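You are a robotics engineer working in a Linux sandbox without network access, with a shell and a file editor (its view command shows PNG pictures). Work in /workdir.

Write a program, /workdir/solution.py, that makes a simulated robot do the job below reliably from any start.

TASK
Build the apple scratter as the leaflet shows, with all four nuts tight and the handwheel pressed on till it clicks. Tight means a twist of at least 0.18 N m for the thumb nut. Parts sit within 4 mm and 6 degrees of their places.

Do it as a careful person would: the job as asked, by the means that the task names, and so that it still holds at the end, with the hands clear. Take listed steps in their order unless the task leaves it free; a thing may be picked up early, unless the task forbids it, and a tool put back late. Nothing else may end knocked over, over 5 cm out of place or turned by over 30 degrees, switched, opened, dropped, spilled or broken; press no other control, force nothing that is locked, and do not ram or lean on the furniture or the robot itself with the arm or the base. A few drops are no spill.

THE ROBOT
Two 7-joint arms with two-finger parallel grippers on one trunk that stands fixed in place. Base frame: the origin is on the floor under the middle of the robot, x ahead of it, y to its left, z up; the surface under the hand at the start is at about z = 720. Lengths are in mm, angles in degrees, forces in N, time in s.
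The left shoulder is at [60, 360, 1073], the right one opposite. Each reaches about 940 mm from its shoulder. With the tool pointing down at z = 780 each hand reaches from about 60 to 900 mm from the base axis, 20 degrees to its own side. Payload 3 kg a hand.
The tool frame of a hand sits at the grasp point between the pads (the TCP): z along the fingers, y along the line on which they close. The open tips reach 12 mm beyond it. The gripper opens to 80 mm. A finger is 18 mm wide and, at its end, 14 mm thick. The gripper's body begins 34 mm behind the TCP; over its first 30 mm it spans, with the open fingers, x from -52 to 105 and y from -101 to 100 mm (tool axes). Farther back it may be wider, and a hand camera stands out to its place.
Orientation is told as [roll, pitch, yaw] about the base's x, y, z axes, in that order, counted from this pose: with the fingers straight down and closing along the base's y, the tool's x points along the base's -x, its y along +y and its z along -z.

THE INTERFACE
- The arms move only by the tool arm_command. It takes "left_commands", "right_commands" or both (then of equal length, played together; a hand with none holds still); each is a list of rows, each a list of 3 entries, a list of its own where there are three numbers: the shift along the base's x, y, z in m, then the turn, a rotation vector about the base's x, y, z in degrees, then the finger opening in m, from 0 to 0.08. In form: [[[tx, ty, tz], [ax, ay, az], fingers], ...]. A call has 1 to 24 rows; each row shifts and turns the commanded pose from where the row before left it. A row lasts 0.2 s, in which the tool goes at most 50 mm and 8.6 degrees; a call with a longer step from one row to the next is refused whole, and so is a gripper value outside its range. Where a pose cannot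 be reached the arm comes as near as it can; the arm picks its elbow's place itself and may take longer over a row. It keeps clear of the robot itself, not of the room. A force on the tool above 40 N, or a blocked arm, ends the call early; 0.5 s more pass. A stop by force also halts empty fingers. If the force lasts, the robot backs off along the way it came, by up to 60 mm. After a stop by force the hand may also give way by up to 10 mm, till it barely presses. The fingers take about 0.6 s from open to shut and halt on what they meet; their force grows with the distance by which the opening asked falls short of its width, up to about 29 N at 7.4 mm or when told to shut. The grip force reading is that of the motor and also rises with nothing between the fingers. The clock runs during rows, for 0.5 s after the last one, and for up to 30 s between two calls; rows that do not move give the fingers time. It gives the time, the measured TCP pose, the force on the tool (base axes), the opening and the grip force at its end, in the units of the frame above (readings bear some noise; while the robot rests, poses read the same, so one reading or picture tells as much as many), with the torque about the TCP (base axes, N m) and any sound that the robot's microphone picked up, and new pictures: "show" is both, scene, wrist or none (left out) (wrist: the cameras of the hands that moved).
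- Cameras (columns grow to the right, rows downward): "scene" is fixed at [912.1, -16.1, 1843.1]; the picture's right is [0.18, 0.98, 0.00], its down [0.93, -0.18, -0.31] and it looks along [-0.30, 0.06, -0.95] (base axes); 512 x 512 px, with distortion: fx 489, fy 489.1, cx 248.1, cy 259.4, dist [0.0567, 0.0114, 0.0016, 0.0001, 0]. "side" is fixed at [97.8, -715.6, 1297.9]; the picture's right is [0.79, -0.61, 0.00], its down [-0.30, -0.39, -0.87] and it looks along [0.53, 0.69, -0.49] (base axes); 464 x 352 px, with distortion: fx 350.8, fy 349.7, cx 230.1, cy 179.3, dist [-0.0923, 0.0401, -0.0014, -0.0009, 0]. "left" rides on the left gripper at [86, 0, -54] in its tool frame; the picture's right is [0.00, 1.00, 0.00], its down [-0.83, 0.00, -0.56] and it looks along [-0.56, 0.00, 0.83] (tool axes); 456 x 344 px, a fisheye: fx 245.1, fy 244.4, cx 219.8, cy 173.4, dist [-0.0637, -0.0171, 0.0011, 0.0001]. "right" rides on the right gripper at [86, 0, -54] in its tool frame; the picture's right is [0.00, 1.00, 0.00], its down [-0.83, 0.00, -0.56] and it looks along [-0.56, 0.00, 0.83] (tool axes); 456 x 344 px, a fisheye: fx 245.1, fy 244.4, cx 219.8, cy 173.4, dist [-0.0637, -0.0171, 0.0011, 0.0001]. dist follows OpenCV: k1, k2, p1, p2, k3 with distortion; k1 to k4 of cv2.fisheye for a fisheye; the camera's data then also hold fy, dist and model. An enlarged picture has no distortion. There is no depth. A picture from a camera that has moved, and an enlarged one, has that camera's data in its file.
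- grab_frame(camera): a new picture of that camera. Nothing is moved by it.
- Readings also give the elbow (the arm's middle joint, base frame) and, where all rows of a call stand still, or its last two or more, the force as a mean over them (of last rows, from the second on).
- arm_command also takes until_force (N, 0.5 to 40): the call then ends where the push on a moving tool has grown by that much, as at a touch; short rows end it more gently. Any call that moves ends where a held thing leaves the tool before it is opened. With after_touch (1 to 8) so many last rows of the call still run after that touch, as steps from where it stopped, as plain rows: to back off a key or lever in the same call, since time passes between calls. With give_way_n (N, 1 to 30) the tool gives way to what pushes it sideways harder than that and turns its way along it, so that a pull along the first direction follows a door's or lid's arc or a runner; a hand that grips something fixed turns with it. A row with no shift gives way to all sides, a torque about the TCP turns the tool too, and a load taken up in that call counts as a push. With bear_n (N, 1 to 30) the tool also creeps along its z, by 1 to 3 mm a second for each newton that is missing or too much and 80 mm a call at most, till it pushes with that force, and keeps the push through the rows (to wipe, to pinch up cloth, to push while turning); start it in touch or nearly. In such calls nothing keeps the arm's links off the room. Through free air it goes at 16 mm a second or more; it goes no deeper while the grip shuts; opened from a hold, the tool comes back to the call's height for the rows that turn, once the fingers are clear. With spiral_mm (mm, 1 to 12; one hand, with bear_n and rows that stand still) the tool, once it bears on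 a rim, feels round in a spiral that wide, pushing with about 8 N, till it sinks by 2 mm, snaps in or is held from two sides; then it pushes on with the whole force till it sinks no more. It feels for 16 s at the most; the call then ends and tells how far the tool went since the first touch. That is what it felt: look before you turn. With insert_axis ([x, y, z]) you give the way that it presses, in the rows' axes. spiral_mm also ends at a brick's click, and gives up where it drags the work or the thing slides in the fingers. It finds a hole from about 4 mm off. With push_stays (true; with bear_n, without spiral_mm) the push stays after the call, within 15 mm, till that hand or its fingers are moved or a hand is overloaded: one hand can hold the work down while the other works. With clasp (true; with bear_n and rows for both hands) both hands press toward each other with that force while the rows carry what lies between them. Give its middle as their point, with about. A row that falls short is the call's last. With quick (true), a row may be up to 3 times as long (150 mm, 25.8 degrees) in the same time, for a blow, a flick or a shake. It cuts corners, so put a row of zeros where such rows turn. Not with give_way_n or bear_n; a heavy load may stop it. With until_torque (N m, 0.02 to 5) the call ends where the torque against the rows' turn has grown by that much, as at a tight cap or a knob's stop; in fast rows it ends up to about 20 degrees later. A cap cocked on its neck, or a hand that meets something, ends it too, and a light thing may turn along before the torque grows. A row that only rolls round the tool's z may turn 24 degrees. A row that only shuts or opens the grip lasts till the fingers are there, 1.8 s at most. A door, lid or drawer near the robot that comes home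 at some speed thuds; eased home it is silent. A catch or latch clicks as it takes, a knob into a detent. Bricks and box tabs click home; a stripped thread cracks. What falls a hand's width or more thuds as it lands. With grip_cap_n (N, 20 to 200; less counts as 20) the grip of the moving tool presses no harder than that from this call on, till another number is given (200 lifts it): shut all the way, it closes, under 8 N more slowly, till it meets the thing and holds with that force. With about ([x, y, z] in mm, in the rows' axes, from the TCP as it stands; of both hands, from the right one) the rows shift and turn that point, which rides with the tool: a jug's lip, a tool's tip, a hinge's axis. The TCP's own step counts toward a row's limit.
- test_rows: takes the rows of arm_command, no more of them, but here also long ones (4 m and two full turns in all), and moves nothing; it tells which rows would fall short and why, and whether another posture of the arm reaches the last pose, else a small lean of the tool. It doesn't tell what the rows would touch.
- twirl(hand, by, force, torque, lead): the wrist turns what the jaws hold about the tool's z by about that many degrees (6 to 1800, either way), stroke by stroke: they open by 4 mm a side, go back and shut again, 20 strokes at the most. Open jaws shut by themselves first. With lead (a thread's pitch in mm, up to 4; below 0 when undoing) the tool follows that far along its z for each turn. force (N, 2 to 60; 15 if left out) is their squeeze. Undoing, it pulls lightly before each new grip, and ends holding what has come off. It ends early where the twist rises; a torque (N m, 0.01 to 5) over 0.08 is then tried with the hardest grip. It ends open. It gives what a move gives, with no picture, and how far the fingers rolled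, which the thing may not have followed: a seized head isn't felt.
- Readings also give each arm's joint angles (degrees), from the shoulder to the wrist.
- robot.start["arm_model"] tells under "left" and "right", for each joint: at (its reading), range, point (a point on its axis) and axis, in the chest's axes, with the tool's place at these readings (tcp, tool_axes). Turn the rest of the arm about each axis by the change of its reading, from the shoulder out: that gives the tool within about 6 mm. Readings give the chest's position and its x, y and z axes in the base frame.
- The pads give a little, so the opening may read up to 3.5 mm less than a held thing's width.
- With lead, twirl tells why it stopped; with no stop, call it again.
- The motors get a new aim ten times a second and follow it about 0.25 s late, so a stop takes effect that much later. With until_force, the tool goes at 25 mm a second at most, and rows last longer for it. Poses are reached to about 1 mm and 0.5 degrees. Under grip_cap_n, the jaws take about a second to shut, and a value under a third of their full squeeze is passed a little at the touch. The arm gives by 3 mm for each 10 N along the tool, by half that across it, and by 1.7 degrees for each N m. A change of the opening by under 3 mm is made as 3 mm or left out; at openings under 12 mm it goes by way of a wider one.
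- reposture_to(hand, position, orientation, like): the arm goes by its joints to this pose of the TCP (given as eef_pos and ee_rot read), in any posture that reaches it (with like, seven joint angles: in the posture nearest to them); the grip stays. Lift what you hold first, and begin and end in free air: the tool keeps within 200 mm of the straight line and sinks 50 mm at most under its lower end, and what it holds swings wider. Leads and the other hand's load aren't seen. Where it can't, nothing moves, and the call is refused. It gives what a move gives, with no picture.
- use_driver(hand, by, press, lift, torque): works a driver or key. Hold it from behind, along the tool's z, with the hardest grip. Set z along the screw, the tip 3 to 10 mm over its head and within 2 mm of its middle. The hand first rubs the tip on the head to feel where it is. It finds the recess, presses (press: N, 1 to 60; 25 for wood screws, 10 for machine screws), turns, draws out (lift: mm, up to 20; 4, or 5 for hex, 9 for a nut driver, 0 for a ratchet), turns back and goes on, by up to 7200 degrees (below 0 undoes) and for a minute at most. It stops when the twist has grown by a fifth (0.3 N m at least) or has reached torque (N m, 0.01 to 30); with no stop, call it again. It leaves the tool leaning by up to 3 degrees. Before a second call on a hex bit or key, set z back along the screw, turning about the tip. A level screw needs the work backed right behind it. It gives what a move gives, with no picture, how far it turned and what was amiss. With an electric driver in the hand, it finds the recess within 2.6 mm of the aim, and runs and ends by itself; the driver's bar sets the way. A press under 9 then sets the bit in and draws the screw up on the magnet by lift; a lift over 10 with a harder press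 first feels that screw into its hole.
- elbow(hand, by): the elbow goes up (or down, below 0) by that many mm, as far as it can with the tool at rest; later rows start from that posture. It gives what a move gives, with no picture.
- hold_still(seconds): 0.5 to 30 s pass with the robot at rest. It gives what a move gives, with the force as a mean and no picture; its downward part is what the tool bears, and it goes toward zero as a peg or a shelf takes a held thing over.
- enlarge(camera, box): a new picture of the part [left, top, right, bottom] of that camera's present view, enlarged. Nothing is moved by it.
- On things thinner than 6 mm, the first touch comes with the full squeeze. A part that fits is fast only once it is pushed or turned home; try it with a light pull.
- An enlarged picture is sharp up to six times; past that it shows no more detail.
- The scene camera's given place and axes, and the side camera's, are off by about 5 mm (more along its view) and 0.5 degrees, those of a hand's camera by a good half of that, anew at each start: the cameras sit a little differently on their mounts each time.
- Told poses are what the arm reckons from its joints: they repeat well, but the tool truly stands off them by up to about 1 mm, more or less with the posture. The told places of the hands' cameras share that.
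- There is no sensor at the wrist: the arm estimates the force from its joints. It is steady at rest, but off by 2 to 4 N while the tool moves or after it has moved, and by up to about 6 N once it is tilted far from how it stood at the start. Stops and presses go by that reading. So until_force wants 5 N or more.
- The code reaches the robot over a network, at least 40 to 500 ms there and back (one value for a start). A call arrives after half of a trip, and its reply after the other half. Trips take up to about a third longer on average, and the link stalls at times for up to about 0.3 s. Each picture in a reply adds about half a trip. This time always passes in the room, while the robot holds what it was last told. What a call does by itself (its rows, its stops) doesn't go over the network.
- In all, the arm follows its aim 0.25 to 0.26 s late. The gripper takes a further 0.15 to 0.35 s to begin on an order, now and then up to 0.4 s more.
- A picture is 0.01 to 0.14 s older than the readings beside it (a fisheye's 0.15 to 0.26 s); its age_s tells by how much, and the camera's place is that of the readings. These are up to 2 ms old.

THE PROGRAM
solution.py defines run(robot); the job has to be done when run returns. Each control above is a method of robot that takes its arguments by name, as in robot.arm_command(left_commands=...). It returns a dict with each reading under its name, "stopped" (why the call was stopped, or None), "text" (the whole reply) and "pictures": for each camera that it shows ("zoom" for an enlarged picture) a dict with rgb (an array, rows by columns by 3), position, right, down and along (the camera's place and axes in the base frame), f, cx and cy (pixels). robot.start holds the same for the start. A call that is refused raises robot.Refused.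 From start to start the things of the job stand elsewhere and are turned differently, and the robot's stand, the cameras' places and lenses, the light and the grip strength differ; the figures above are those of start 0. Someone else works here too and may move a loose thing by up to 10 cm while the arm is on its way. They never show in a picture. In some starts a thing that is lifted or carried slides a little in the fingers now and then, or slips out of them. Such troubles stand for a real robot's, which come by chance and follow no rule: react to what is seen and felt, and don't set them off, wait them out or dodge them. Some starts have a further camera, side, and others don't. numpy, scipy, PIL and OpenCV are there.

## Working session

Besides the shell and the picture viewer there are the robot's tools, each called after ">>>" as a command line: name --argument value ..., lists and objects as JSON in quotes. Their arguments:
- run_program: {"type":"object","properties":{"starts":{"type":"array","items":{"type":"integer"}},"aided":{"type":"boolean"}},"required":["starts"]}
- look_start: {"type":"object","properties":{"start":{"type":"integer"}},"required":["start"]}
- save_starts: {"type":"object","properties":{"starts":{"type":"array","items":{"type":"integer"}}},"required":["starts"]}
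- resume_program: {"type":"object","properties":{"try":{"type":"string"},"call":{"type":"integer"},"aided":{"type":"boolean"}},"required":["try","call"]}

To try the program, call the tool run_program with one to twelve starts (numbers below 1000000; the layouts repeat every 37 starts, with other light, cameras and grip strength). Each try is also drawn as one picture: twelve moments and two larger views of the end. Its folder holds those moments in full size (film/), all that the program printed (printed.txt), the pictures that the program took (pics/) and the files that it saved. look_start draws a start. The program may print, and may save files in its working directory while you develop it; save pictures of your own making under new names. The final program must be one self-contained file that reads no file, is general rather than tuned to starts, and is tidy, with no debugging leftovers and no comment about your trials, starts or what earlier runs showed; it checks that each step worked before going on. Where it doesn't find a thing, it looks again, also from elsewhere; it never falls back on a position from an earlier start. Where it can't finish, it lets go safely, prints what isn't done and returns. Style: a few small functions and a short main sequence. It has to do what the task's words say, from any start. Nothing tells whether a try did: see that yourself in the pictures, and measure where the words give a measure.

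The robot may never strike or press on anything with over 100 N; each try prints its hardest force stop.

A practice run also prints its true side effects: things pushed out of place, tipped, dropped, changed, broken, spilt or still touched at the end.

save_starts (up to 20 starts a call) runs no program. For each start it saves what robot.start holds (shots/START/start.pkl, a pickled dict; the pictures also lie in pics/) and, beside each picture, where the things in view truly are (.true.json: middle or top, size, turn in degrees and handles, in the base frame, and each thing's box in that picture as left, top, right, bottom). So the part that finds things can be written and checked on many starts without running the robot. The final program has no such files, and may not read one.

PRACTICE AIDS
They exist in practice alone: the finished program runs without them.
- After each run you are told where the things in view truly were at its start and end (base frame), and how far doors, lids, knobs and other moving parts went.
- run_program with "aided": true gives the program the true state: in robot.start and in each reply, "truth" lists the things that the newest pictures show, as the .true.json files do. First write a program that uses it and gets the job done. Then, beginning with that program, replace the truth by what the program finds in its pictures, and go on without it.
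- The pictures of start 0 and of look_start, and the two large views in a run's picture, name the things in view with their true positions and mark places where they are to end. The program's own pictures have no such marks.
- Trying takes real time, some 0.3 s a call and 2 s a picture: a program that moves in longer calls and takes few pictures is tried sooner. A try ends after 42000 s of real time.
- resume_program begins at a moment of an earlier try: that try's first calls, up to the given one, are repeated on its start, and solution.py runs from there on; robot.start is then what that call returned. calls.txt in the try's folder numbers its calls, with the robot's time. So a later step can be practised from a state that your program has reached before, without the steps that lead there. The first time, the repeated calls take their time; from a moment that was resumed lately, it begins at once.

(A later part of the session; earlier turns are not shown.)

```bash
cd /workdir && ls -la . dev && wc -l dev/*.py && cat build.sh && cat dev/a_geo.py dev/b_shape.py dev/c_parts.py
```

```text
.:
total 96
drwxr-xr-x  8 agent agent  4096 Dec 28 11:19 .
drwxr-xr-x 22 root  root   4096 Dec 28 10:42 ..
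drwxr-xr-x  2 agent agent  4096 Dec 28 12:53 __pycache__
-rwxr-xr-x  1 agent agent   149 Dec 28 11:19 build.sh
drwxr-xr-x  2 agent agent  4096 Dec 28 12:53 dev
-rw-r--r--  1 agent agent   596 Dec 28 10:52 mont.py
drwxr-xr-x  2 agent agent  4096 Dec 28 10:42 pics
drwxr-xr-x 33 agent agent  4096 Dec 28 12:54 runs
drwxr-xr-x 39 agent agent  4096 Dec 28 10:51 shots
-rw-r--r--  1 agent agent 47316 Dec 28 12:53 solution.py
drwxr-xr-x  3 agent agent  4096 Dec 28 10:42 start0
-rw-r--r--  1 agent agent  1071 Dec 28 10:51 tab.py

dev:
total 128
drwxr-xr-x 2 agent agent 4096 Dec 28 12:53 .
drwxr-xr-x 8 agent agent 4096 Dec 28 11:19 ..
-rw-r--r-- 1 agent agent 1477 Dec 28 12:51 a_geo.py
-rw-r--r-- 1 agent agent 6240 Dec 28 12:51 b_shape.py
-rw-r--r-- 1 agent agent 5511 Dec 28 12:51 c_parts.py
-rw-r--r-- 1 agent agent 9619 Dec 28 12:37 d_edge.py
-rw-r--r-- 1 agent agent 2123 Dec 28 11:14 dv.py
-rw-r--r-- 1 agent agent 1528 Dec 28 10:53 e2.py
-rw-r--r-- 1 agent agent 2124 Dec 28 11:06 e3.py
-rw-r--r-- 1 agent agent 1520 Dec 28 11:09 e4.py
-rw-r--r-- 1 agent agent 6876 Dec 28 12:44 e_find.py
-rw-r--r-- 1 agent agent 5773 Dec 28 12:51 f_arm.py
-rw-r--r-- 1 agent agent 8436 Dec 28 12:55 g_plan.py
-rw-r--r-- 1 agent agent 1610 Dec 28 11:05 ortho.py
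-rw-r--r-- 1 agent agent 4473 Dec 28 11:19 x1.py
-rw-r--r-- 1 agent agent 4307 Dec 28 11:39 x2.py
-rw-r--r-- 1 agent agent 1150 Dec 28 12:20 x2a.py
-rw-r--r-- 1 agent agent 1408 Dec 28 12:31 x3.py
-rw-r--r-- 1 agent agent 1595 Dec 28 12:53 x4.py
-rw-r--r-- 1 agent agent 1783 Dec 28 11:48 xdbg.py
-rw-r--r-- 1 agent agent 2864 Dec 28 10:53 xlib.py
-rw-r--r-- 1 agent agent 2268 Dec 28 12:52 xtruth.py
   65 dev/a_geo.py
  120 dev/b_shape.py
  118 dev/c_parts.py
  185 dev/d_edge.py
   34 dev/dv.py
   27 dev/e2.py
   35 dev/e3.py
   29 dev/e4.py
  125 dev/e_find.py
  122 dev/f_arm.py
  156 dev/g_plan.py
   28 dev/ortho.py
   73 dev/x1.py
   68 dev/x2.py
   14 dev/x2a.py
   27 dev/x3.py
   22 dev/x4.py
   29 dev/xdbg.py
   58 dev/xlib.py
   32 dev/xtruth.py
 1367 total
#!/bin/bash
# build.sh [extra files]: concatenates the modules
cd /workdir; cat dev/[a-w]_*.py "$@" > solution.py; python3 -m py_compile solution.py
"""Builds the apple scratter of the leaflet. Lengths are in mm, angles in degrees, poses are 4 x 4 matrices."""
import collections
import functools
import itertools

import cv2
import numpy as np
from scipy.spatial import ConvexHull
from scipy.spatial.transform import Rotation

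TABLE = 720.0
HANDS = ('left', 'right')
EX, EY, EZ = np.eye(3)


class Trouble(Exception):
    """A step did not work."""


# ---------------------------------------------------------------- poses

def pose(x=0, y=0, z=0, roll=0, pitch=0, yaw=0):
    m = np.eye(4)
    m[:3, :3] = Rotation.from_euler('xyz', [roll, pitch, yaw], degrees=True).as_matrix()
    m[:3, 3] = x, y, z
    return m


def inv(m):
    return np.linalg.inv(m)


def carry(m, points):
    return np.asarray(points, float) @ m[:3, :3].T + m[:3, 3]


def unit(v):
    return v / (np.linalg.norm(v, axis=-1, keepdims=True) + 1e-12)


def nudge(step):
    """The pose that shifts by step[:3] and turns by the rotation vector step[3:]."""
    m = pose(*step[:3])
    m[:3, :3] = Rotation.from_rotvec(step[3:], degrees=True).as_matrix()
    return m


def as_step(m):
    return np.r_[m[:3, 3], Rotation.from_matrix(m[:3, :3]).as_rotvec(degrees=True)]


def heading(m):
    return np.degrees(np.arctan2(m[1, 0], m[0, 0]))


def tilt(m):
    return np.degrees(np.arccos(np.clip(m[2, 2], -1, 1)))


def raised(m, height):
    return pose(z=height) @ m


DOWN = pose(pitch=180)
MOUNT = pose(86.3, 0, -54.5, pitch=-34.23) @ pose(yaw=90)


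# ---------------------------------------------------------------- shapes

class Shape:
    """Convex solids, and rows of edge points: place, direction, the normals of both faces, radius of the rounding."""

    def __init__(self, bevel=0.6, spacing=3.0):
        self.bevel, self.spacing = bevel, spacing
        self.hulls, self.rows, self.marks = [], [], []

    def along(self, a, b):
        n = max(1, round(np.linalg.norm(b - a) / self.spacing))
        return a + np.outer((np.arange(n) + 0.5) / n, b - a)

    @staticmethod
    def edge(points, direction, face_a, face_b, radius):
        columns = [np.broadcast_to(v, points.shape) for v in (points, direction, face_a, face_b)]
        return np.column_stack(columns + [np.full(len(points), radius)])

    def solid(self, corners, edges=True):
        hull = ConvexHull(corners)
        self.hulls.append(hull)
        for i, j in itertools.combinations(range(len(hull.simplices)), 2) if edges else ():
            ends = np.intersect1d(hull.simplices[i], hull.simplices[j])
            a, b = hull.equations[[i, j], :3]
            if len(ends) == 2 and a @ b < 0.9:
                p, q = hull.points[ends]
                self.rows.append(self.edge(self.along(p, q), unit(q - p), a, b, self.bevel))
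        return self

    def box(self, x, y, z, mirror='', edges=True):
        corners = np.array(list(itertools.product(x, y, z)), float)
        for sx, sy in itertools.product((1, -1)[:1 + ('x' in mirror)], (1, -1)[:1 + ('y' in mirror)]):
            self.solid(corners * [sx, sy, 1], edges)
        return self

    def ring(self, centre, axis, radius, side=1):
        """The rim of a round face that looks along axis; with side -1, of a hole in such a face."""
        u = unit(np.cross(axis, EY + 0.3 * EX))
        a = np.linspace(0, 2 * np.pi, max(24, round(2 * np.pi * radius / self.spacing)), endpoint=False)
        out = np.outer(np.cos(a), u) + np.outer(np.sin(a), np.cross(axis, u))
        return self.edge(centre + radius * out, np.cross(axis, out), axis, side * out, self.bevel)

    def rod(self, a, b, radius):
        a, b = np.array(a, float), np.array(b, float)
        axis = unit(b - a)
        rim = self.ring(a, -axis, radius)
        corners = rim[np.linspace(0, len(rim), 12, endpoint=False).astype(int), :3]
        self.solid(np.vstack([corners, corners + b - a]), edges=False)
        self.rows += [rim, self.ring(b, axis, radius)]
        self.marks += [self.edge(self.along(a, b), side * axis, 0, 0, radius) for side in (1, -1)]
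        return self

    def turned(self, profile):
        """The round edges of a (radius, z) profile that runs up the outside and back down the inside."""
        profile = np.array(profile, float)
        normals = unit(np.diff(profile, axis=0)) @ [[0, -1], [1, 0]]
        for (radius, z), a, b in zip(profile[1:], normals, normals[1:]):
            rim = self.ring(z * EZ, EZ, radius)
            out = rim[:, 9:12]
            self.marks.append(self.edge(rim[:, :3], rim[:, 3:6], a[0] * out + a[1] * EZ, b[0] * out + b[1] * EZ, 0))
        return self

    def holes(self, places, z, radius):
        self.marks += [self.ring(np.array([x, y, z]), EZ, radius, -1) for x, y in places]
        return self

    def done(self):
        """Drops the edge points that lie buried or on a seam, and turns those in a nook outward."""
        planes = [np.unique(h.equations.round(5), axis=0) for h in self.hulls]
        most = max(map(len, planes))
        self.planes = np.array([np.vstack([p] + [p[:1]] * (most - len(p))) for p in planes], np.float32)
        self.corners = np.vstack([h.points for h in self.hulls])
        self.cover = ConvexHull(self.corners).equations
        self.centre = (self.corners.min(0) + self.corners.max(0)) / 2
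        self.size = np.linalg.norm(self.corners - self.centre, axis=1).max()
        rows = np.vstack(self.rows + [np.zeros((0, 13))])
        p, a, b = rows[:, :3], rows[:, 6:9], rows[:, 9:12]
        over_a, over_b, over_both = (self.distance(p + 0.4 * d) < 0 for d in (a - b, b - a, a + b))
        nook = over_both & (over_a ^ over_b)
        a[nook & over_a] *= -1
        b[nook & over_b] *= -1
        rows[nook, 12] = 0
        self.rows = np.vstack([rows[nook | ~(over_a | over_b | over_both)]] + self.marks)
        return self

    def skin(self):
        """Points on the outer faces, on a lattice that includes the solids' edges."""
        spacing, found = max(5, self.size / 20), []
        for hull in self.hulls:
            for face in np.unique(hull.equations.round(4), axis=0):
                corners = hull.points[np.abs(hull.points @ face[:3] + face[3]) < 0.05]
                u = unit(corners[1] - corners[0])
                axes = np.array([u, np.cross(face[:3], u)])
                flat = (corners - corners[0]) @ axes.T
                lines = [np.linspace(a, b, 2 + int((b - a) / spacing)) for a, b in zip(flat.min(0), flat.max(0))]
                points = np.vstack([corners, corners[0] + np.array(list(itertools.product(*lines))) @ axes])
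                points = points[(points @ hull.equations[:, :3].T + hull.equations[:, 3]).max(1) < 0.05]
                found.append(points[self.distance(points + 0.3 * face[:3]) > 0.1])
        found = np.vstack(found)
        return found[np.unique((found / 3).round(), axis=0, return_index=True)[1]]

    def levels(self, points):
        return self.planes[..., :3] @ np.float32(points).T + self.planes[..., 3:]

    def distance(self, points):
        """How far the points lie outside the shape, at least; below zero inside it."""
        return self.levels(points).max(1).min(0)

    def blocks(self, points, eye):
        """Which of the lines from the points to the eye pass through the shape."""
        way = eye - points
        t = np.clip(((self.centre - points) * way).sum(1) / (way * way).sum(1), 0, 1)
        near = np.linalg.norm(points + t[:, None] * way - self.centre, axis=1) < self.size
        rate = self.planes[..., :3] @ np.float32(way[near]).T + 1e-6
        t = -self.levels(points[near]) / rate
        near[near] = (np.where(rate < 0, t, 0).max(1).clip(0) < np.where(rate > 0, t, 1).min(1).clip(None, 1)).any(0)
        return near


# ---------------------------------------------------------------- the parts (origin: middle of the underside)

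RODS = [(x, y) for x in (60, -60) for y in (80, -80)]
ROD_TOP = 161.0


def base_shape():
    s = Shape(0.8, 4).box((-82, 82), (-105, 105), (2, 15))
    s.box((44, 82), (-105, 105), (15, 20), 'x').box((-44, 44), (64, 105), (15, 20), 'y')
    s.bevel, s.spacing = 1.0, 2.5
    for x, y in RODS:
        s.rod((x, y, 20), (x, y, ROD_TOP), 3.95)
    return s.done()


def dish_shape():
    s = Shape(1.0).box((-41, 41), (-61, 61), (0, 3), edges=False)
    s.box((40, 42.5), (-56, 56), (3, 30), 'x', edges=False).box((-36, 36), (60, 62.5), (3, 30), 'y', edges=False)
    for sign, (out, along, half, length) in itertools.product((1, -1), ((EX, EY, 42.5, 54), (EY, EX, 62.5, 34))):
        for inset, z, side, up in ((0, 30, 1, 1), (2.8, 30, -1, 1), (1.2, 0, 1, -1)):
            middle = sign * (half - inset) * out + z * EZ
            line = s.along(middle - length * along, middle + length * along)
            s.marks.append(s.edge(line, along, up * EZ, side * sign * out, 1.0))
    return s.done()


def cheek_shape():
    s = Shape().box((-10, 10), (-95, 95), (0, 41.5)).box((-10, 10), (-33.5, 33.5), (41.5, 78.5))
    s.box((-10, 10), (13, 33.5), (78.5, 100), 'y').box((-5.5, 10), (33.5, 42.5), (41.5, 100), 'y')
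    return s.box((-10, 10), (42.5, 95), (41.5, 100), 'y').holes([(0, 80), (0, -80)], 100, 4.5).done()


def bush_shape():
    s = Shape(0.8, 1.2).box((-10.5, 10.5), (-12.2, 12.2), (4.5, 14)).box((-10.5, 10.5), (5.5, 12.2), (14, 26), 'y')
    return s.box((10.5, 13), (-16, 16), (0, 14), 'x').box((10.5, 13), (5.5, 16), (14, 26), 'xy').done()


def board_shape():
    return Shape(0.6, 2.5).box((-53.5, 53.5), (-4, 4), (0, 59)).box((-48.5, 48.5), (-4, 4), (59, 80)).done()


def drum_shape():
    """The origin lies on the axle, in the middle of the barrel."""
    s = Shape(0.6, 2.5)
    for a, b, radius in ((-78, -46, 4.9), (-46, 46, 27), (46, 80.5, 4.9), (80.5, 89.5, 9), (89.5, 110, 4.9)):
        s.rod((a, 0, 0), (b, 0, 0), radius)
    return s.done()


def rail_shape():
    return Shape(0.7).box((-10, 10), (-95, 95), (0, 22)).holes([(0, 80), (0, -80)], 22, 4.5).done()


def hopper_shape():
    s = Shape(0.6, 4).box((-71, 71), (-95, 95), (0, 8)).holes(RODS, 8, 4.7)
    levels = ((45, 36.5, 8), (63.5, 38.2, 62))
    for side in (1, -1):
        s.solid([(end * x, side * (y - wall), z) for end in (1, -1) for wall in (0, 5.2) for x, y, z in levels])
        s.solid([(side * (x - wall), end * (y - 5.2), z) for end in (1, -1) for wall in (0, 5.2) for x, y, z in levels])
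    return s.done()


def nut_shape():
    return Shape(0.3, 1.5).rod((0, 0, 0), (0, 0, 9), 9.4).rod((0, 0, 9), (0, 0, 22), 13.2).holes([(0, 0)], 22, 4.2).done()


def wheel_shape():
    s = Shape(1.5, 2).rod((0, 0, 0), (0, 0, 26.8), 13).rod((49.5, 0, 30), (49.5, 0, 51), 8)
    s.rows.clear()
    s.turned([(13, 0), (13, 26.8), (11.8, 28), (5.4, 28), (5.4, 0)])
    s.turned([(55, 0), (58, 3), (58, 9), (55, 12), (48, 12), (48, 0), (55, 0)])
    for a in range(0, 360, 72):
        s.solid(carry(pose(yaw=a), list(itertools.product((13, 47.5), (-3.7, 3.7), (2, 10)))))
    for a in range(0, 360, 24):
        s.solid([carry(pose(yaw=a + k), (r, 0, z)) for k in (0, 24) for r in (49.3, 55) for z in (0, 12)], edges=False)
    return s.done()


def leaflet_shape():
    """The leaning sheet and the room under it; the origin lies in the middle of its foot."""
    s = Shape(0.5, 8).box((0, 16), (-211, 211), (0, 4), edges=False)
    s.solid([(x, y, z) for y in (-211, 211) for x, z in ((0, 4), (160, 4), (160, 243))], edges=False)
    slope = unit(np.array([160.0, 0, 240]))
    face, (a, b) = np.cross(slope, EY), np.array([(0, -211, 4.5), (0, 211, 4.5)])
    s.marks.append(s.edge(s.along(a, b), EY, face, -slope, 0.5))
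    s.marks += [s.edge(s.along(foot, foot + 270 * slope), slope, face, out, 0.5) for foot, out in ((a, -EY), (b, EY))]
    return s.done()


SHAPES = dict(base=base_shape(), dish=dish_shape(), cheek=cheek_shape(), bush=bush_shape(), board=board_shape(),
              drum=drum_shape(), rail=rail_shape(), hopper=hopper_shape(), nut=nut_shape(), wheel=wheel_shape(),
              leaflet=leaflet_shape(),
              rack=Shape().box((-70, 70), (-15, 15), (-8, 14)).done(),
              cradle=Shape().box((-75, 75), (-31, 31), (-38, -28)).box((49, 69), (-22, 22), (-28, 7), 'x').done())


def hand_shapes(grow):
    """A finger, from its pad outward, and the gripper's body with the camera; grown by so much all round."""
    finger = Shape().box((-9 - grow, 9 + grow), (-grow, 13.5 + grow), (-10, 12 + grow / 3), edges=False)
    finger.solid([(x, y, z) for x in (-11 - grow, 11 + grow)
                  for z, inner, outer in ((-10, 8, 14), (-26, 9, 25), (-36, 9, 25))
                  for y in (inner - grow, outer + grow)], edges=False)
    body = Shape().solid([(side * (x + grow), y, z) for side in (1, -1) for y in (-101, 101)
                          for x, z in ((18, -34.5 + grow), (24, -60), (31, -135))], edges=False)
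    if not grow:
        body.box((-55, 0), (-16, 16), (-135, -48), edges=False).box((0, 80), (-7, 7), (-135, -75), edges=False)
        body.box((73, 110), (-13, 13), (-135, -50), edges=False)
    return finger.done(), body.done()


HAND, HAND_OUTLINE = hand_shapes(0), hand_shapes(3)


def gripper(gap, shapes=HAND):
    finger, body = shapes
    return [(finger, pose(y=gap / 2)), (finger, pose(y=-gap / 2, yaw=180)), (body, np.eye(4))]
```

```bash
cd /workdir && cat dev/d_edge.py dev/e_find.py
```

```text
# ---------------------------------------------------------------- fitting shapes to pictures

class Item:
    """Shapes fixed in one frame whose pose is fitted; spread tells how far its six freedoms may go from the guess."""

    def __init__(self, members, where, spread):
        self.members, self.pose, self.guess = members, where.copy(), where.copy()
        self.spread = np.array(spread, float)
        self.match = self.seen = 0.0

    @property
    def bodies(self):
        return [(shape, self.pose @ at) for shape, at in self.members]


def single(kind, where, spread):
    return Item([(SHAPES[kind], np.eye(4))], where, spread)


class View:
    """A picture with its lens, and the camera's pose corrected by the mount's error."""

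    def __init__(self, picture, mount_error=None, gap=None):
        self.lens = {k: v for k, v in picture.items() if k != 'rgb'}
        self.rgb = cv2.GaussianBlur(np.float32(picture['rgb']), (0, 0), 0.7)
        self.told = np.eye(4)
        self.told[:3] = np.column_stack([picture[k] for k in ('right', 'down', 'along', 'position')])
        self.told[:3, :3] = Rotation.from_matrix(self.told[:3, :3]).as_matrix()
        self.mount_error = mount_error or Item([], np.eye(4), np.zeros(6))
        self.tool, self.shares = self.told @ inv(MOUNT), None
        self.own = [] if gap is None else [(shape, self.tool @ at) for shape, at in gripper(gap, HAND_OUTLINE)]

    @property
    def pose(self):
        return self.told @ self.mount_error.pose

    def project(self, points):
        x, y, z = np.moveaxis(carry(inv(self.pose), points), -1, 0)
        lens, z_ahead = self.lens, np.maximum(z, 1e-3)
        if lens.get('model') == 'fisheye':
            r = np.hypot(x, y) + 1e-9
            angle = np.minimum(np.arctan2(r, z), 1.4)
            bent = angle * np.polyval(np.r_[lens['dist'][::-1], 1], angle ** 2)
            a, b = bent * x / r, bent * y / r
        else:
            a, b = np.clip(x / z_ahead, -3, 3), np.clip(y / z_ahead, -3, 3)
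            if 'dist' in lens:
                k1, k2, p1, p2, k3 = lens['dist']
                r2 = a * a + b * b
                g = 1 + r2 * (k1 + r2 * (k2 + r2 * k3))
                a, b = a * g + 2 * p1 * a * b + p2 * (r2 + 2 * a * a), b * g + p1 * (r2 + 2 * b * b) + 2 * p2 * a * b
        return np.float32(np.stack([lens['f'] * a + lens['cx'], lens.get('fy', lens['f']) * b + lens['cy']], -1))

    def shows(self, points, margin=3):
        pixels = self.project(points)
        inside = ((pixels > margin) & (pixels < np.array(self.rgb.shape[1::-1]) - 1 - margin)).all(-1)
        ahead = unit(points - self.pose[:3, 3]) @ self.pose[:3, 2]
        return inside & (ahead > 0.55)

    def clear(self, points, bodies):
        """Which points are in the picture with none of the bodies in front of them."""
        good = self.shows(points)
        for shape, where in self.own + list(bodies):
            back = inv(where)
            good[good] = ~shape.blocks(carry(back, points[good]), carry(back, self.pose[:3, 3]))
        return good

    def sample(self, points, image=None):
        """The picture's values at a two-dimensional array of points."""
        pixels = self.project(points)
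        return cv2.remap(self.rgb if image is None else image, pixels[..., 0], pixels[..., 1], cv2.INTER_LINEAR,
                         borderMode=cv2.BORDER_REPLICATE)


def outline(view, shape, where, bodies):
    """The shape's edge points that the view shows, their directions and the directions across them."""
    rows = shape.rows
    p, t, a, b, radius = rows[:, :3], rows[:, 3:6], rows[:, 6:9], rows[:, 9:12], rows[:, 12:]
    sight = unit(carry(inv(where), view.pose[:3, 3]) - p)
    across = np.cross(t, sight)
    steep = np.linalg.norm(across, axis=1) > 0.25
    across = unit(across) * np.where((across * (a + b)).sum(1) < 0, -1, 1)[:, None]
    facing = np.sort([(a * sight).sum(1), (b * sight).sum(1)], axis=0)
    crease = facing[0] > 0
    out = np.where(crease[:, None], unit(a + b), across)
    p = p + radius * (out - a - b)
    keep = steep & ((facing[1] > 0.05) & ~(crease & (facing[0] < 0.12)) | ~a.any(1))
    keep[keep] = view.clear(carry(where, (p + (0.25 + 0.6 * radius * a.any(1)[:, None]) * out)[keep]), bodies)
    turn = where[:3, :3].T
    return carry(where, p[keep]), t[keep] @ turn, across[keep] @ turn


class Edges:
    """The edges that a picture shows across each point of an item's outline, within reach."""

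    def __init__(self, view, item, bodies, reach):
        self.view, self.item = view, item
        self.points, along, self.across = map(np.vstack, zip(*(outline(view, *b, bodies) for b in item.bodies)))
        self.count = len(self.points)
        if not self.count:
            return
        self.pixel = np.median(np.linalg.norm(self.points - view.pose[:3, 3], axis=1)) / view.lens['f']
        self.pixel = max(self.pixel, 0.2)
        self.step = 0.6 * self.pixel
        half = int(reach / self.step) + 6
        self.offsets = np.arange(-half, half + 1) * self.step
        line = self.points[:, None] + self.offsets[:, None] * self.across[:, None]
        colour = sum(view.sample(line + k * self.pixel * along[:, None]) for k in (-1.5, 0, 1.5)) / 3
        slope = cv2.Sobel(cv2.GaussianBlur(colour, (7, 1), 1.0), cv2.CV_32F, 1, 0, ksize=1)
        slope = np.sqrt((slope ** 2).sum(2) + 3 * slope.var(2) * 3)
        left, mid, right = slope[:, :-2], slope[:, 1:-1], slope[:, 2:]
        contrast = (mid / (cv2.blur(colour.mean(2), (9, 1))[:, 1:-1] + 30)) ** 2
        self.strength = np.where((mid > left) & (mid >= right), contrast / (contrast + 0.05 ** 2), 0)
        self.strength[:, :2] = self.strength[:, -2:] = 0
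        shift = 0.5 * (right - left) / np.maximum(2 * mid - left - right, 1e-6)
        self.places = self.offsets[1:-1] + shift.clip(-0.5, 0.5) * self.step

    def rates(self, frame):
        """How fast each point moves across its edge as the given frame is nudged."""
        p, m = carry(inv(frame), self.points), self.across @ frame[:3, :3]
        return np.c_[m, np.radians(np.cross(p, m))]

    def nearest(self, offsets, width):
        """For each point the best edge near the given offset, and how good it is."""
        worth = self.strength * np.exp(-0.5 * ((self.places - offsets[:, None]) / width) ** 2)
        index = np.arange(self.count), worth.argmax(1)
        return self.places[index], worth[index]

    def agreement(self, steps, width):
        """How well the outline would lie on edges after each of these steps of the item."""
        reach = int(2.5 * width / self.step) + 1
        soft = np.max([np.roll(self.strength, k, 1) * np.exp(-0.5 * (k * self.step / width) ** 2)
                       for k in range(-reach, reach + 1)], axis=0)
        soft -= soft.mean(1, keepdims=True)
        soft[:, [0, -1]] = 0
        some = np.arange(0, self.count, 1 + self.count // 250)
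        index = np.float32(self.rates(self.item.pose)[some] / self.step) @ np.float32(steps.T) + soft.shape[1] / 2
        index = index.astype(np.int32).clip(0, soft.shape[1] - 1)
        return np.take_along_axis(soft[some], index, 1).mean(0) * self.count


def gather(views, items, others, reach):
    bodies = [b for item in items for b in item.bodies] + list(others)
    found = (Edges(view, item, bodies, reach) for view in views for item in items)
    return [e for e in found if e.count]


def search(views, item, others, ranges, grain=0.7):
    """Moves the item to the best pose on a grid that spans ranges (mm and degrees) around it."""
    arm = np.r_[1, 1, 1, [np.radians(max(shape.size for shape, _ in item.members))] * 3]
    axes = [np.linspace(-r, r, 1 + 2 * int(np.ceil(r * k / grain))) for r, k in zip(ranges, arm)]
    steps = np.stack(np.meshgrid(*axes), -1).reshape(-1, 6)
    sets = gather(views, [item], others, np.linalg.norm(ranges * arm) + 1)
    if sets:
        score = sum(e.agreement(steps, max(0.7 * grain, e.pixel)) for e in sets)
        item.pose = item.pose @ nudge(steps[score.argmax()])


def refine(views, items, others=(), mounts=(), rounds=(1.0, 0.5)):
    """Fits the items' poses, and the given mounts' errors, so that the outlines lie on the pictures' edges."""
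    unknown = list(items) + list(mounts)
    sets = []
    for width in rounds:
        sets = gather(views, items, others, 3 * width + 0.5)
        rates = [np.hstack([e.rates(u.pose) if u is e.item else
                            -e.rates(e.view.pose) if u is e.view.mount_error else np.zeros((e.count, 6))
                            for u in unknown]) for e in sets]
        firm = np.concatenate([1 / (u.spread + 1e-3) ** 2 for u in unknown])
        home = np.concatenate([as_step(inv(u.pose) @ u.guess) for u in unknown])
        step = np.zeros(len(firm))
        for narrow in (1, 1, 0.8, 0.7, 0.6, 0.6):
            matrix, vector = np.diag(firm), firm * home
            for e, rate in zip(sets, rates):
                place, worth = e.nearest(rate @ step, max(width * narrow, 0.9 * e.pixel))
                weighted = rate.T * worth / (0.5 + 1.5 * e.pixel) ** 2
                matrix, vector = matrix + weighted @ rate, vector + weighted @ place
            step = np.linalg.solve(matrix, vector)
        for u, part in zip(unknown, step.reshape(-1, 6)):
            u.pose = u.pose @ nudge(part)
    for item in items:
        worth = [e.nearest(rate @ step, max(0.4, e.pixel))[1] for e, rate in zip(sets, rates) if e.item is item]
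        item.seen = sum(map(len, worth)) / sum(len(shape.rows) for shape, _ in item.members)
        item.match = np.concatenate(worth).mean() if worth else 0.0


# ---------------------------------------------------------------- finding things

# A colour is told against the table's, in logarithms: brightness, redness, yellowness; and how far each may stray.
COLOURS = dict(table=((0.05, 0, -0.015), (0.28, 0.016, 0.035)), walnut=((-0.68, 0.155, -0.01), (0.22, 0.03, 0.09)),
               white=((0.22, -0.015, -0.18), (0.3, 0.02, 0.045)), oak=((-0.4, 0.11, 0.22), (0.25, 0.035, 0.11)),
               bronze=((-0.74, -0.06, 0.66), (0.35, 0.08, 0.22)), lime=((0.1, -0.08, 0.11), (0.2, 0.02, 0.055)),
               beech=((0.1, 0.02, 0.1), (0.22, 0.018, 0.045)), green=((-0.55, -0.42, 0.03), (0.28, 0.09, 0.04)),
               black=((-1.1, 0.015, -0.14), (0.25, 0.03, 0.08)), red=((-0.73, 0.65, -0.08), (0.25, 0.15, 0.1)))

# rest: the origin's height over the table; level: the height of the slice that is sought; period: the turn after
# which that slice looks the same; turns: those that only the edges tell apart.
Look = collections.namedtuple('Look', 'count colour rest level period turns')
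LOOKS = dict(base=Look(1, 'walnut', 0, 14, 180, [0]), leaflet=Look(1, 'white', 0, 3, 1, [0]),
             hopper=Look(1, 'green', 0, 7, 180, [0]), cheek=Look(2, 'oak', 0, 98, 180, [0, 180]),
             dish=Look(1, 'white', 0, 2, 180, [0]), board=Look(2, 'lime', 8, 78, 180, [0]),
             drum=Look(1, 'beech', 38, 6, 180, np.add.outer([0, 180], range(-36, 37, 9)).ravel()), rail=Look(2, 'green', 0, 20, 180, [0]),
             wheel=Look(1, 'red', 0, 7, 72, range(0, 360, 72)), bush=Look(2, 'bronze', 0, 12, 1, range(0, 180, 15)),
             nut=Look(4, 'black', 0, 20, 1, [0]))
CELL = 3.0
BENCH = np.stack(np.meshgrid(np.arange(200, 1120, CELL), np.arange(-720, 720, CELL), indexing='ij'), -1)
FLAT = (3, 3, 0.3, 0, 0, 3)


class Part:
    def __init__(self, kind, where):
        self.kind, self.pose, self.shape = kind, where, SHAPES[kind]

    @property
    def body(self):
        return self.shape, self.pose


def on_bench(places, height):
    return np.dstack([places, np.full(places.shape[:2], TABLE + height)])


def colour_shares(view):
    """For each colour, a picture of how likely each pixel is to have it."""
    ground = on_bench(BENCH[30:200:4, 60:-60:4], 0)
    table = np.median(view.sample(ground)[view.shows(ground)], axis=0)
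    logs = np.log(view.rgb + 6) - np.log(table + 6)
    tones = logs @ np.float32([[1 / 3, 1, 0], [1 / 3, -1.5, 1], [1 / 3, 0.5, -1]])
    odds = {name: (1 + (((tones - np.float32(mean)) / np.float32(stray)) ** 2).sum(2) / 8) ** -5 / np.prod(stray)
            for name, (mean, stray) in COLOURS.items()}
    return {name: np.float32(value / (sum(odds.values()) + 0.5)) for name, value in odds.items()}


def trust(view, points):
    """How good a look the view has at the points: best from close by and from straight above."""
    way = view.pose[:3, 3] - points
    return view.shows(points) * unit(way)[..., 2].clip(0) ** 4 / np.linalg.norm(way, axis=-1)


def colour_map(views, look):
    """How surely each place of the bench has the colour at the slice's height, in all views together."""
    points = on_bench(BENCH, look.rest + look.level)
    total, weights = np.zeros(BENCH.shape[:2]), np.full(BENCH.shape[:2], 2e-5)
    for view in views:
        if view.shares is None:
            view.shares = colour_shares(view)
        free = np.ones(view.rgb.shape[:2], np.float32)
        for shape, where in view.own[:2]:
            cv2.fillConvexPoly(free, cv2.convexHull(np.int32(view.project(carry(where, shape.corners)))), 0)
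        share, free = np.moveaxis(view.sample(points, np.dstack([view.shares[look.colour], free])), -1, 0)
        weight = free * trust(view, points)
        total, weights = total + weight * share, weights + weight
    return np.float32(total / weights)


def candidates(kind, views, known):
    """The poses where the slice of such a part fits the colours, best first, each with its score."""
    shape, look = SHAPES[kind], LOOKS[kind]
    seen = colour_map(views, look)
    half = np.linalg.norm(shape.corners[:, :2], axis=1).max() // CELL + 5
    line = np.arange(-half, half + 1) * CELL
    patch = np.stack(np.meshgrid(line, line, look.level, indexing='ij'), -1).reshape(-1, 3)
    yaws, scores = np.arange(0, look.period, min(5, 400 / shape.size)), []
    for yaw in yaws:
        gap = shape.distance(carry(pose(yaw=-yaw), patch)).reshape(len(line), -1)
        inside, around = gap < 0, (gap > 2) & (gap < 11)
        stencil = np.float32(inside / inside.sum() - 0.8 * around / around.sum())
        scores.append(cv2.filter2D(seen, -1, stencil, borderType=cv2.BORDER_CONSTANT))
    best, turns = np.max(scores, 0) * (BENCH[..., 0] < 980), yaws[np.argmax(scores, 0)]
    while best.max() > 0.12:
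        index = np.unravel_index(best.argmax(), best.shape)
        part = Part(kind, pose(*BENCH[index], TABLE + look.rest, yaw=turns[index]))
        if not any(overlap(part, other) for other in known):
            yield part.pose, best[index]
        best[np.linalg.norm(BENCH - BENCH[index], axis=-1) < max(20, 0.25 * shape.size)] = 0


def overlap(part, other):
    core = part.shape.centre + 0.5 * (part.shape.corners - part.shape.centre)
    points = carry(inv(other.pose) @ part.pose, np.vstack([core, part.shape.centre]))
    return ((points @ other.shape.cover[:, :3].T + other.shape.cover[:, 3]).max(1) < 0).mean() > 0.15


def fit_turned(views, kind, where, others, turns, ranges, rounds=(1.5, 1.0, 0.6)):
    """Fits the part in each of the turns and returns the fit that lies best on the edges."""
    items = [single(kind, where @ pose(yaw=turn), FLAT) for turn in turns]
    for item in items:
        search(views, item, others, np.array(ranges), 1.0)
        item.guess = item.pose
        refine(views, [item], others, rounds=rounds)
    return max(items, key=lambda item: item.match)


def find(kind, count, views, known):
    """Up to so many parts of the kind, other than the known things."""
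    found, others = [], [part.body for part in known]
    guesses = list(itertools.islice(candidates(kind, views, known), count + 2))
    for where, score in guesses[:count] + [guess for guess in guesses[count:] if guess[1] > 0.75 * guesses[count - 1][1]]:
        middle = carry(where, [SHAPES[kind].centre])
        nearest = sorted(views, key=lambda view: -(trust(view, middle) * (0.2 + view.clear(middle, others)))[0])[:4]
        ranges = (7, 7, 0, 0, 0, min(8, 500 / SHAPES[kind].size))
        item = fit_turned(nearest, kind, where, others, LOOKS[kind].turns, ranges)
        found.append((score * item.match, Part(kind, item.pose), score, item.match))
    parts = []
    for worth, part, a, b in sorted(found, key=lambda entry: -entry[0]):
        part.info = (a, b, *part.pose[:2, 3])
        if worth > 0.1 and not any(overlap(part, other) for other in parts):
            parts.append(part)
    return parts
```

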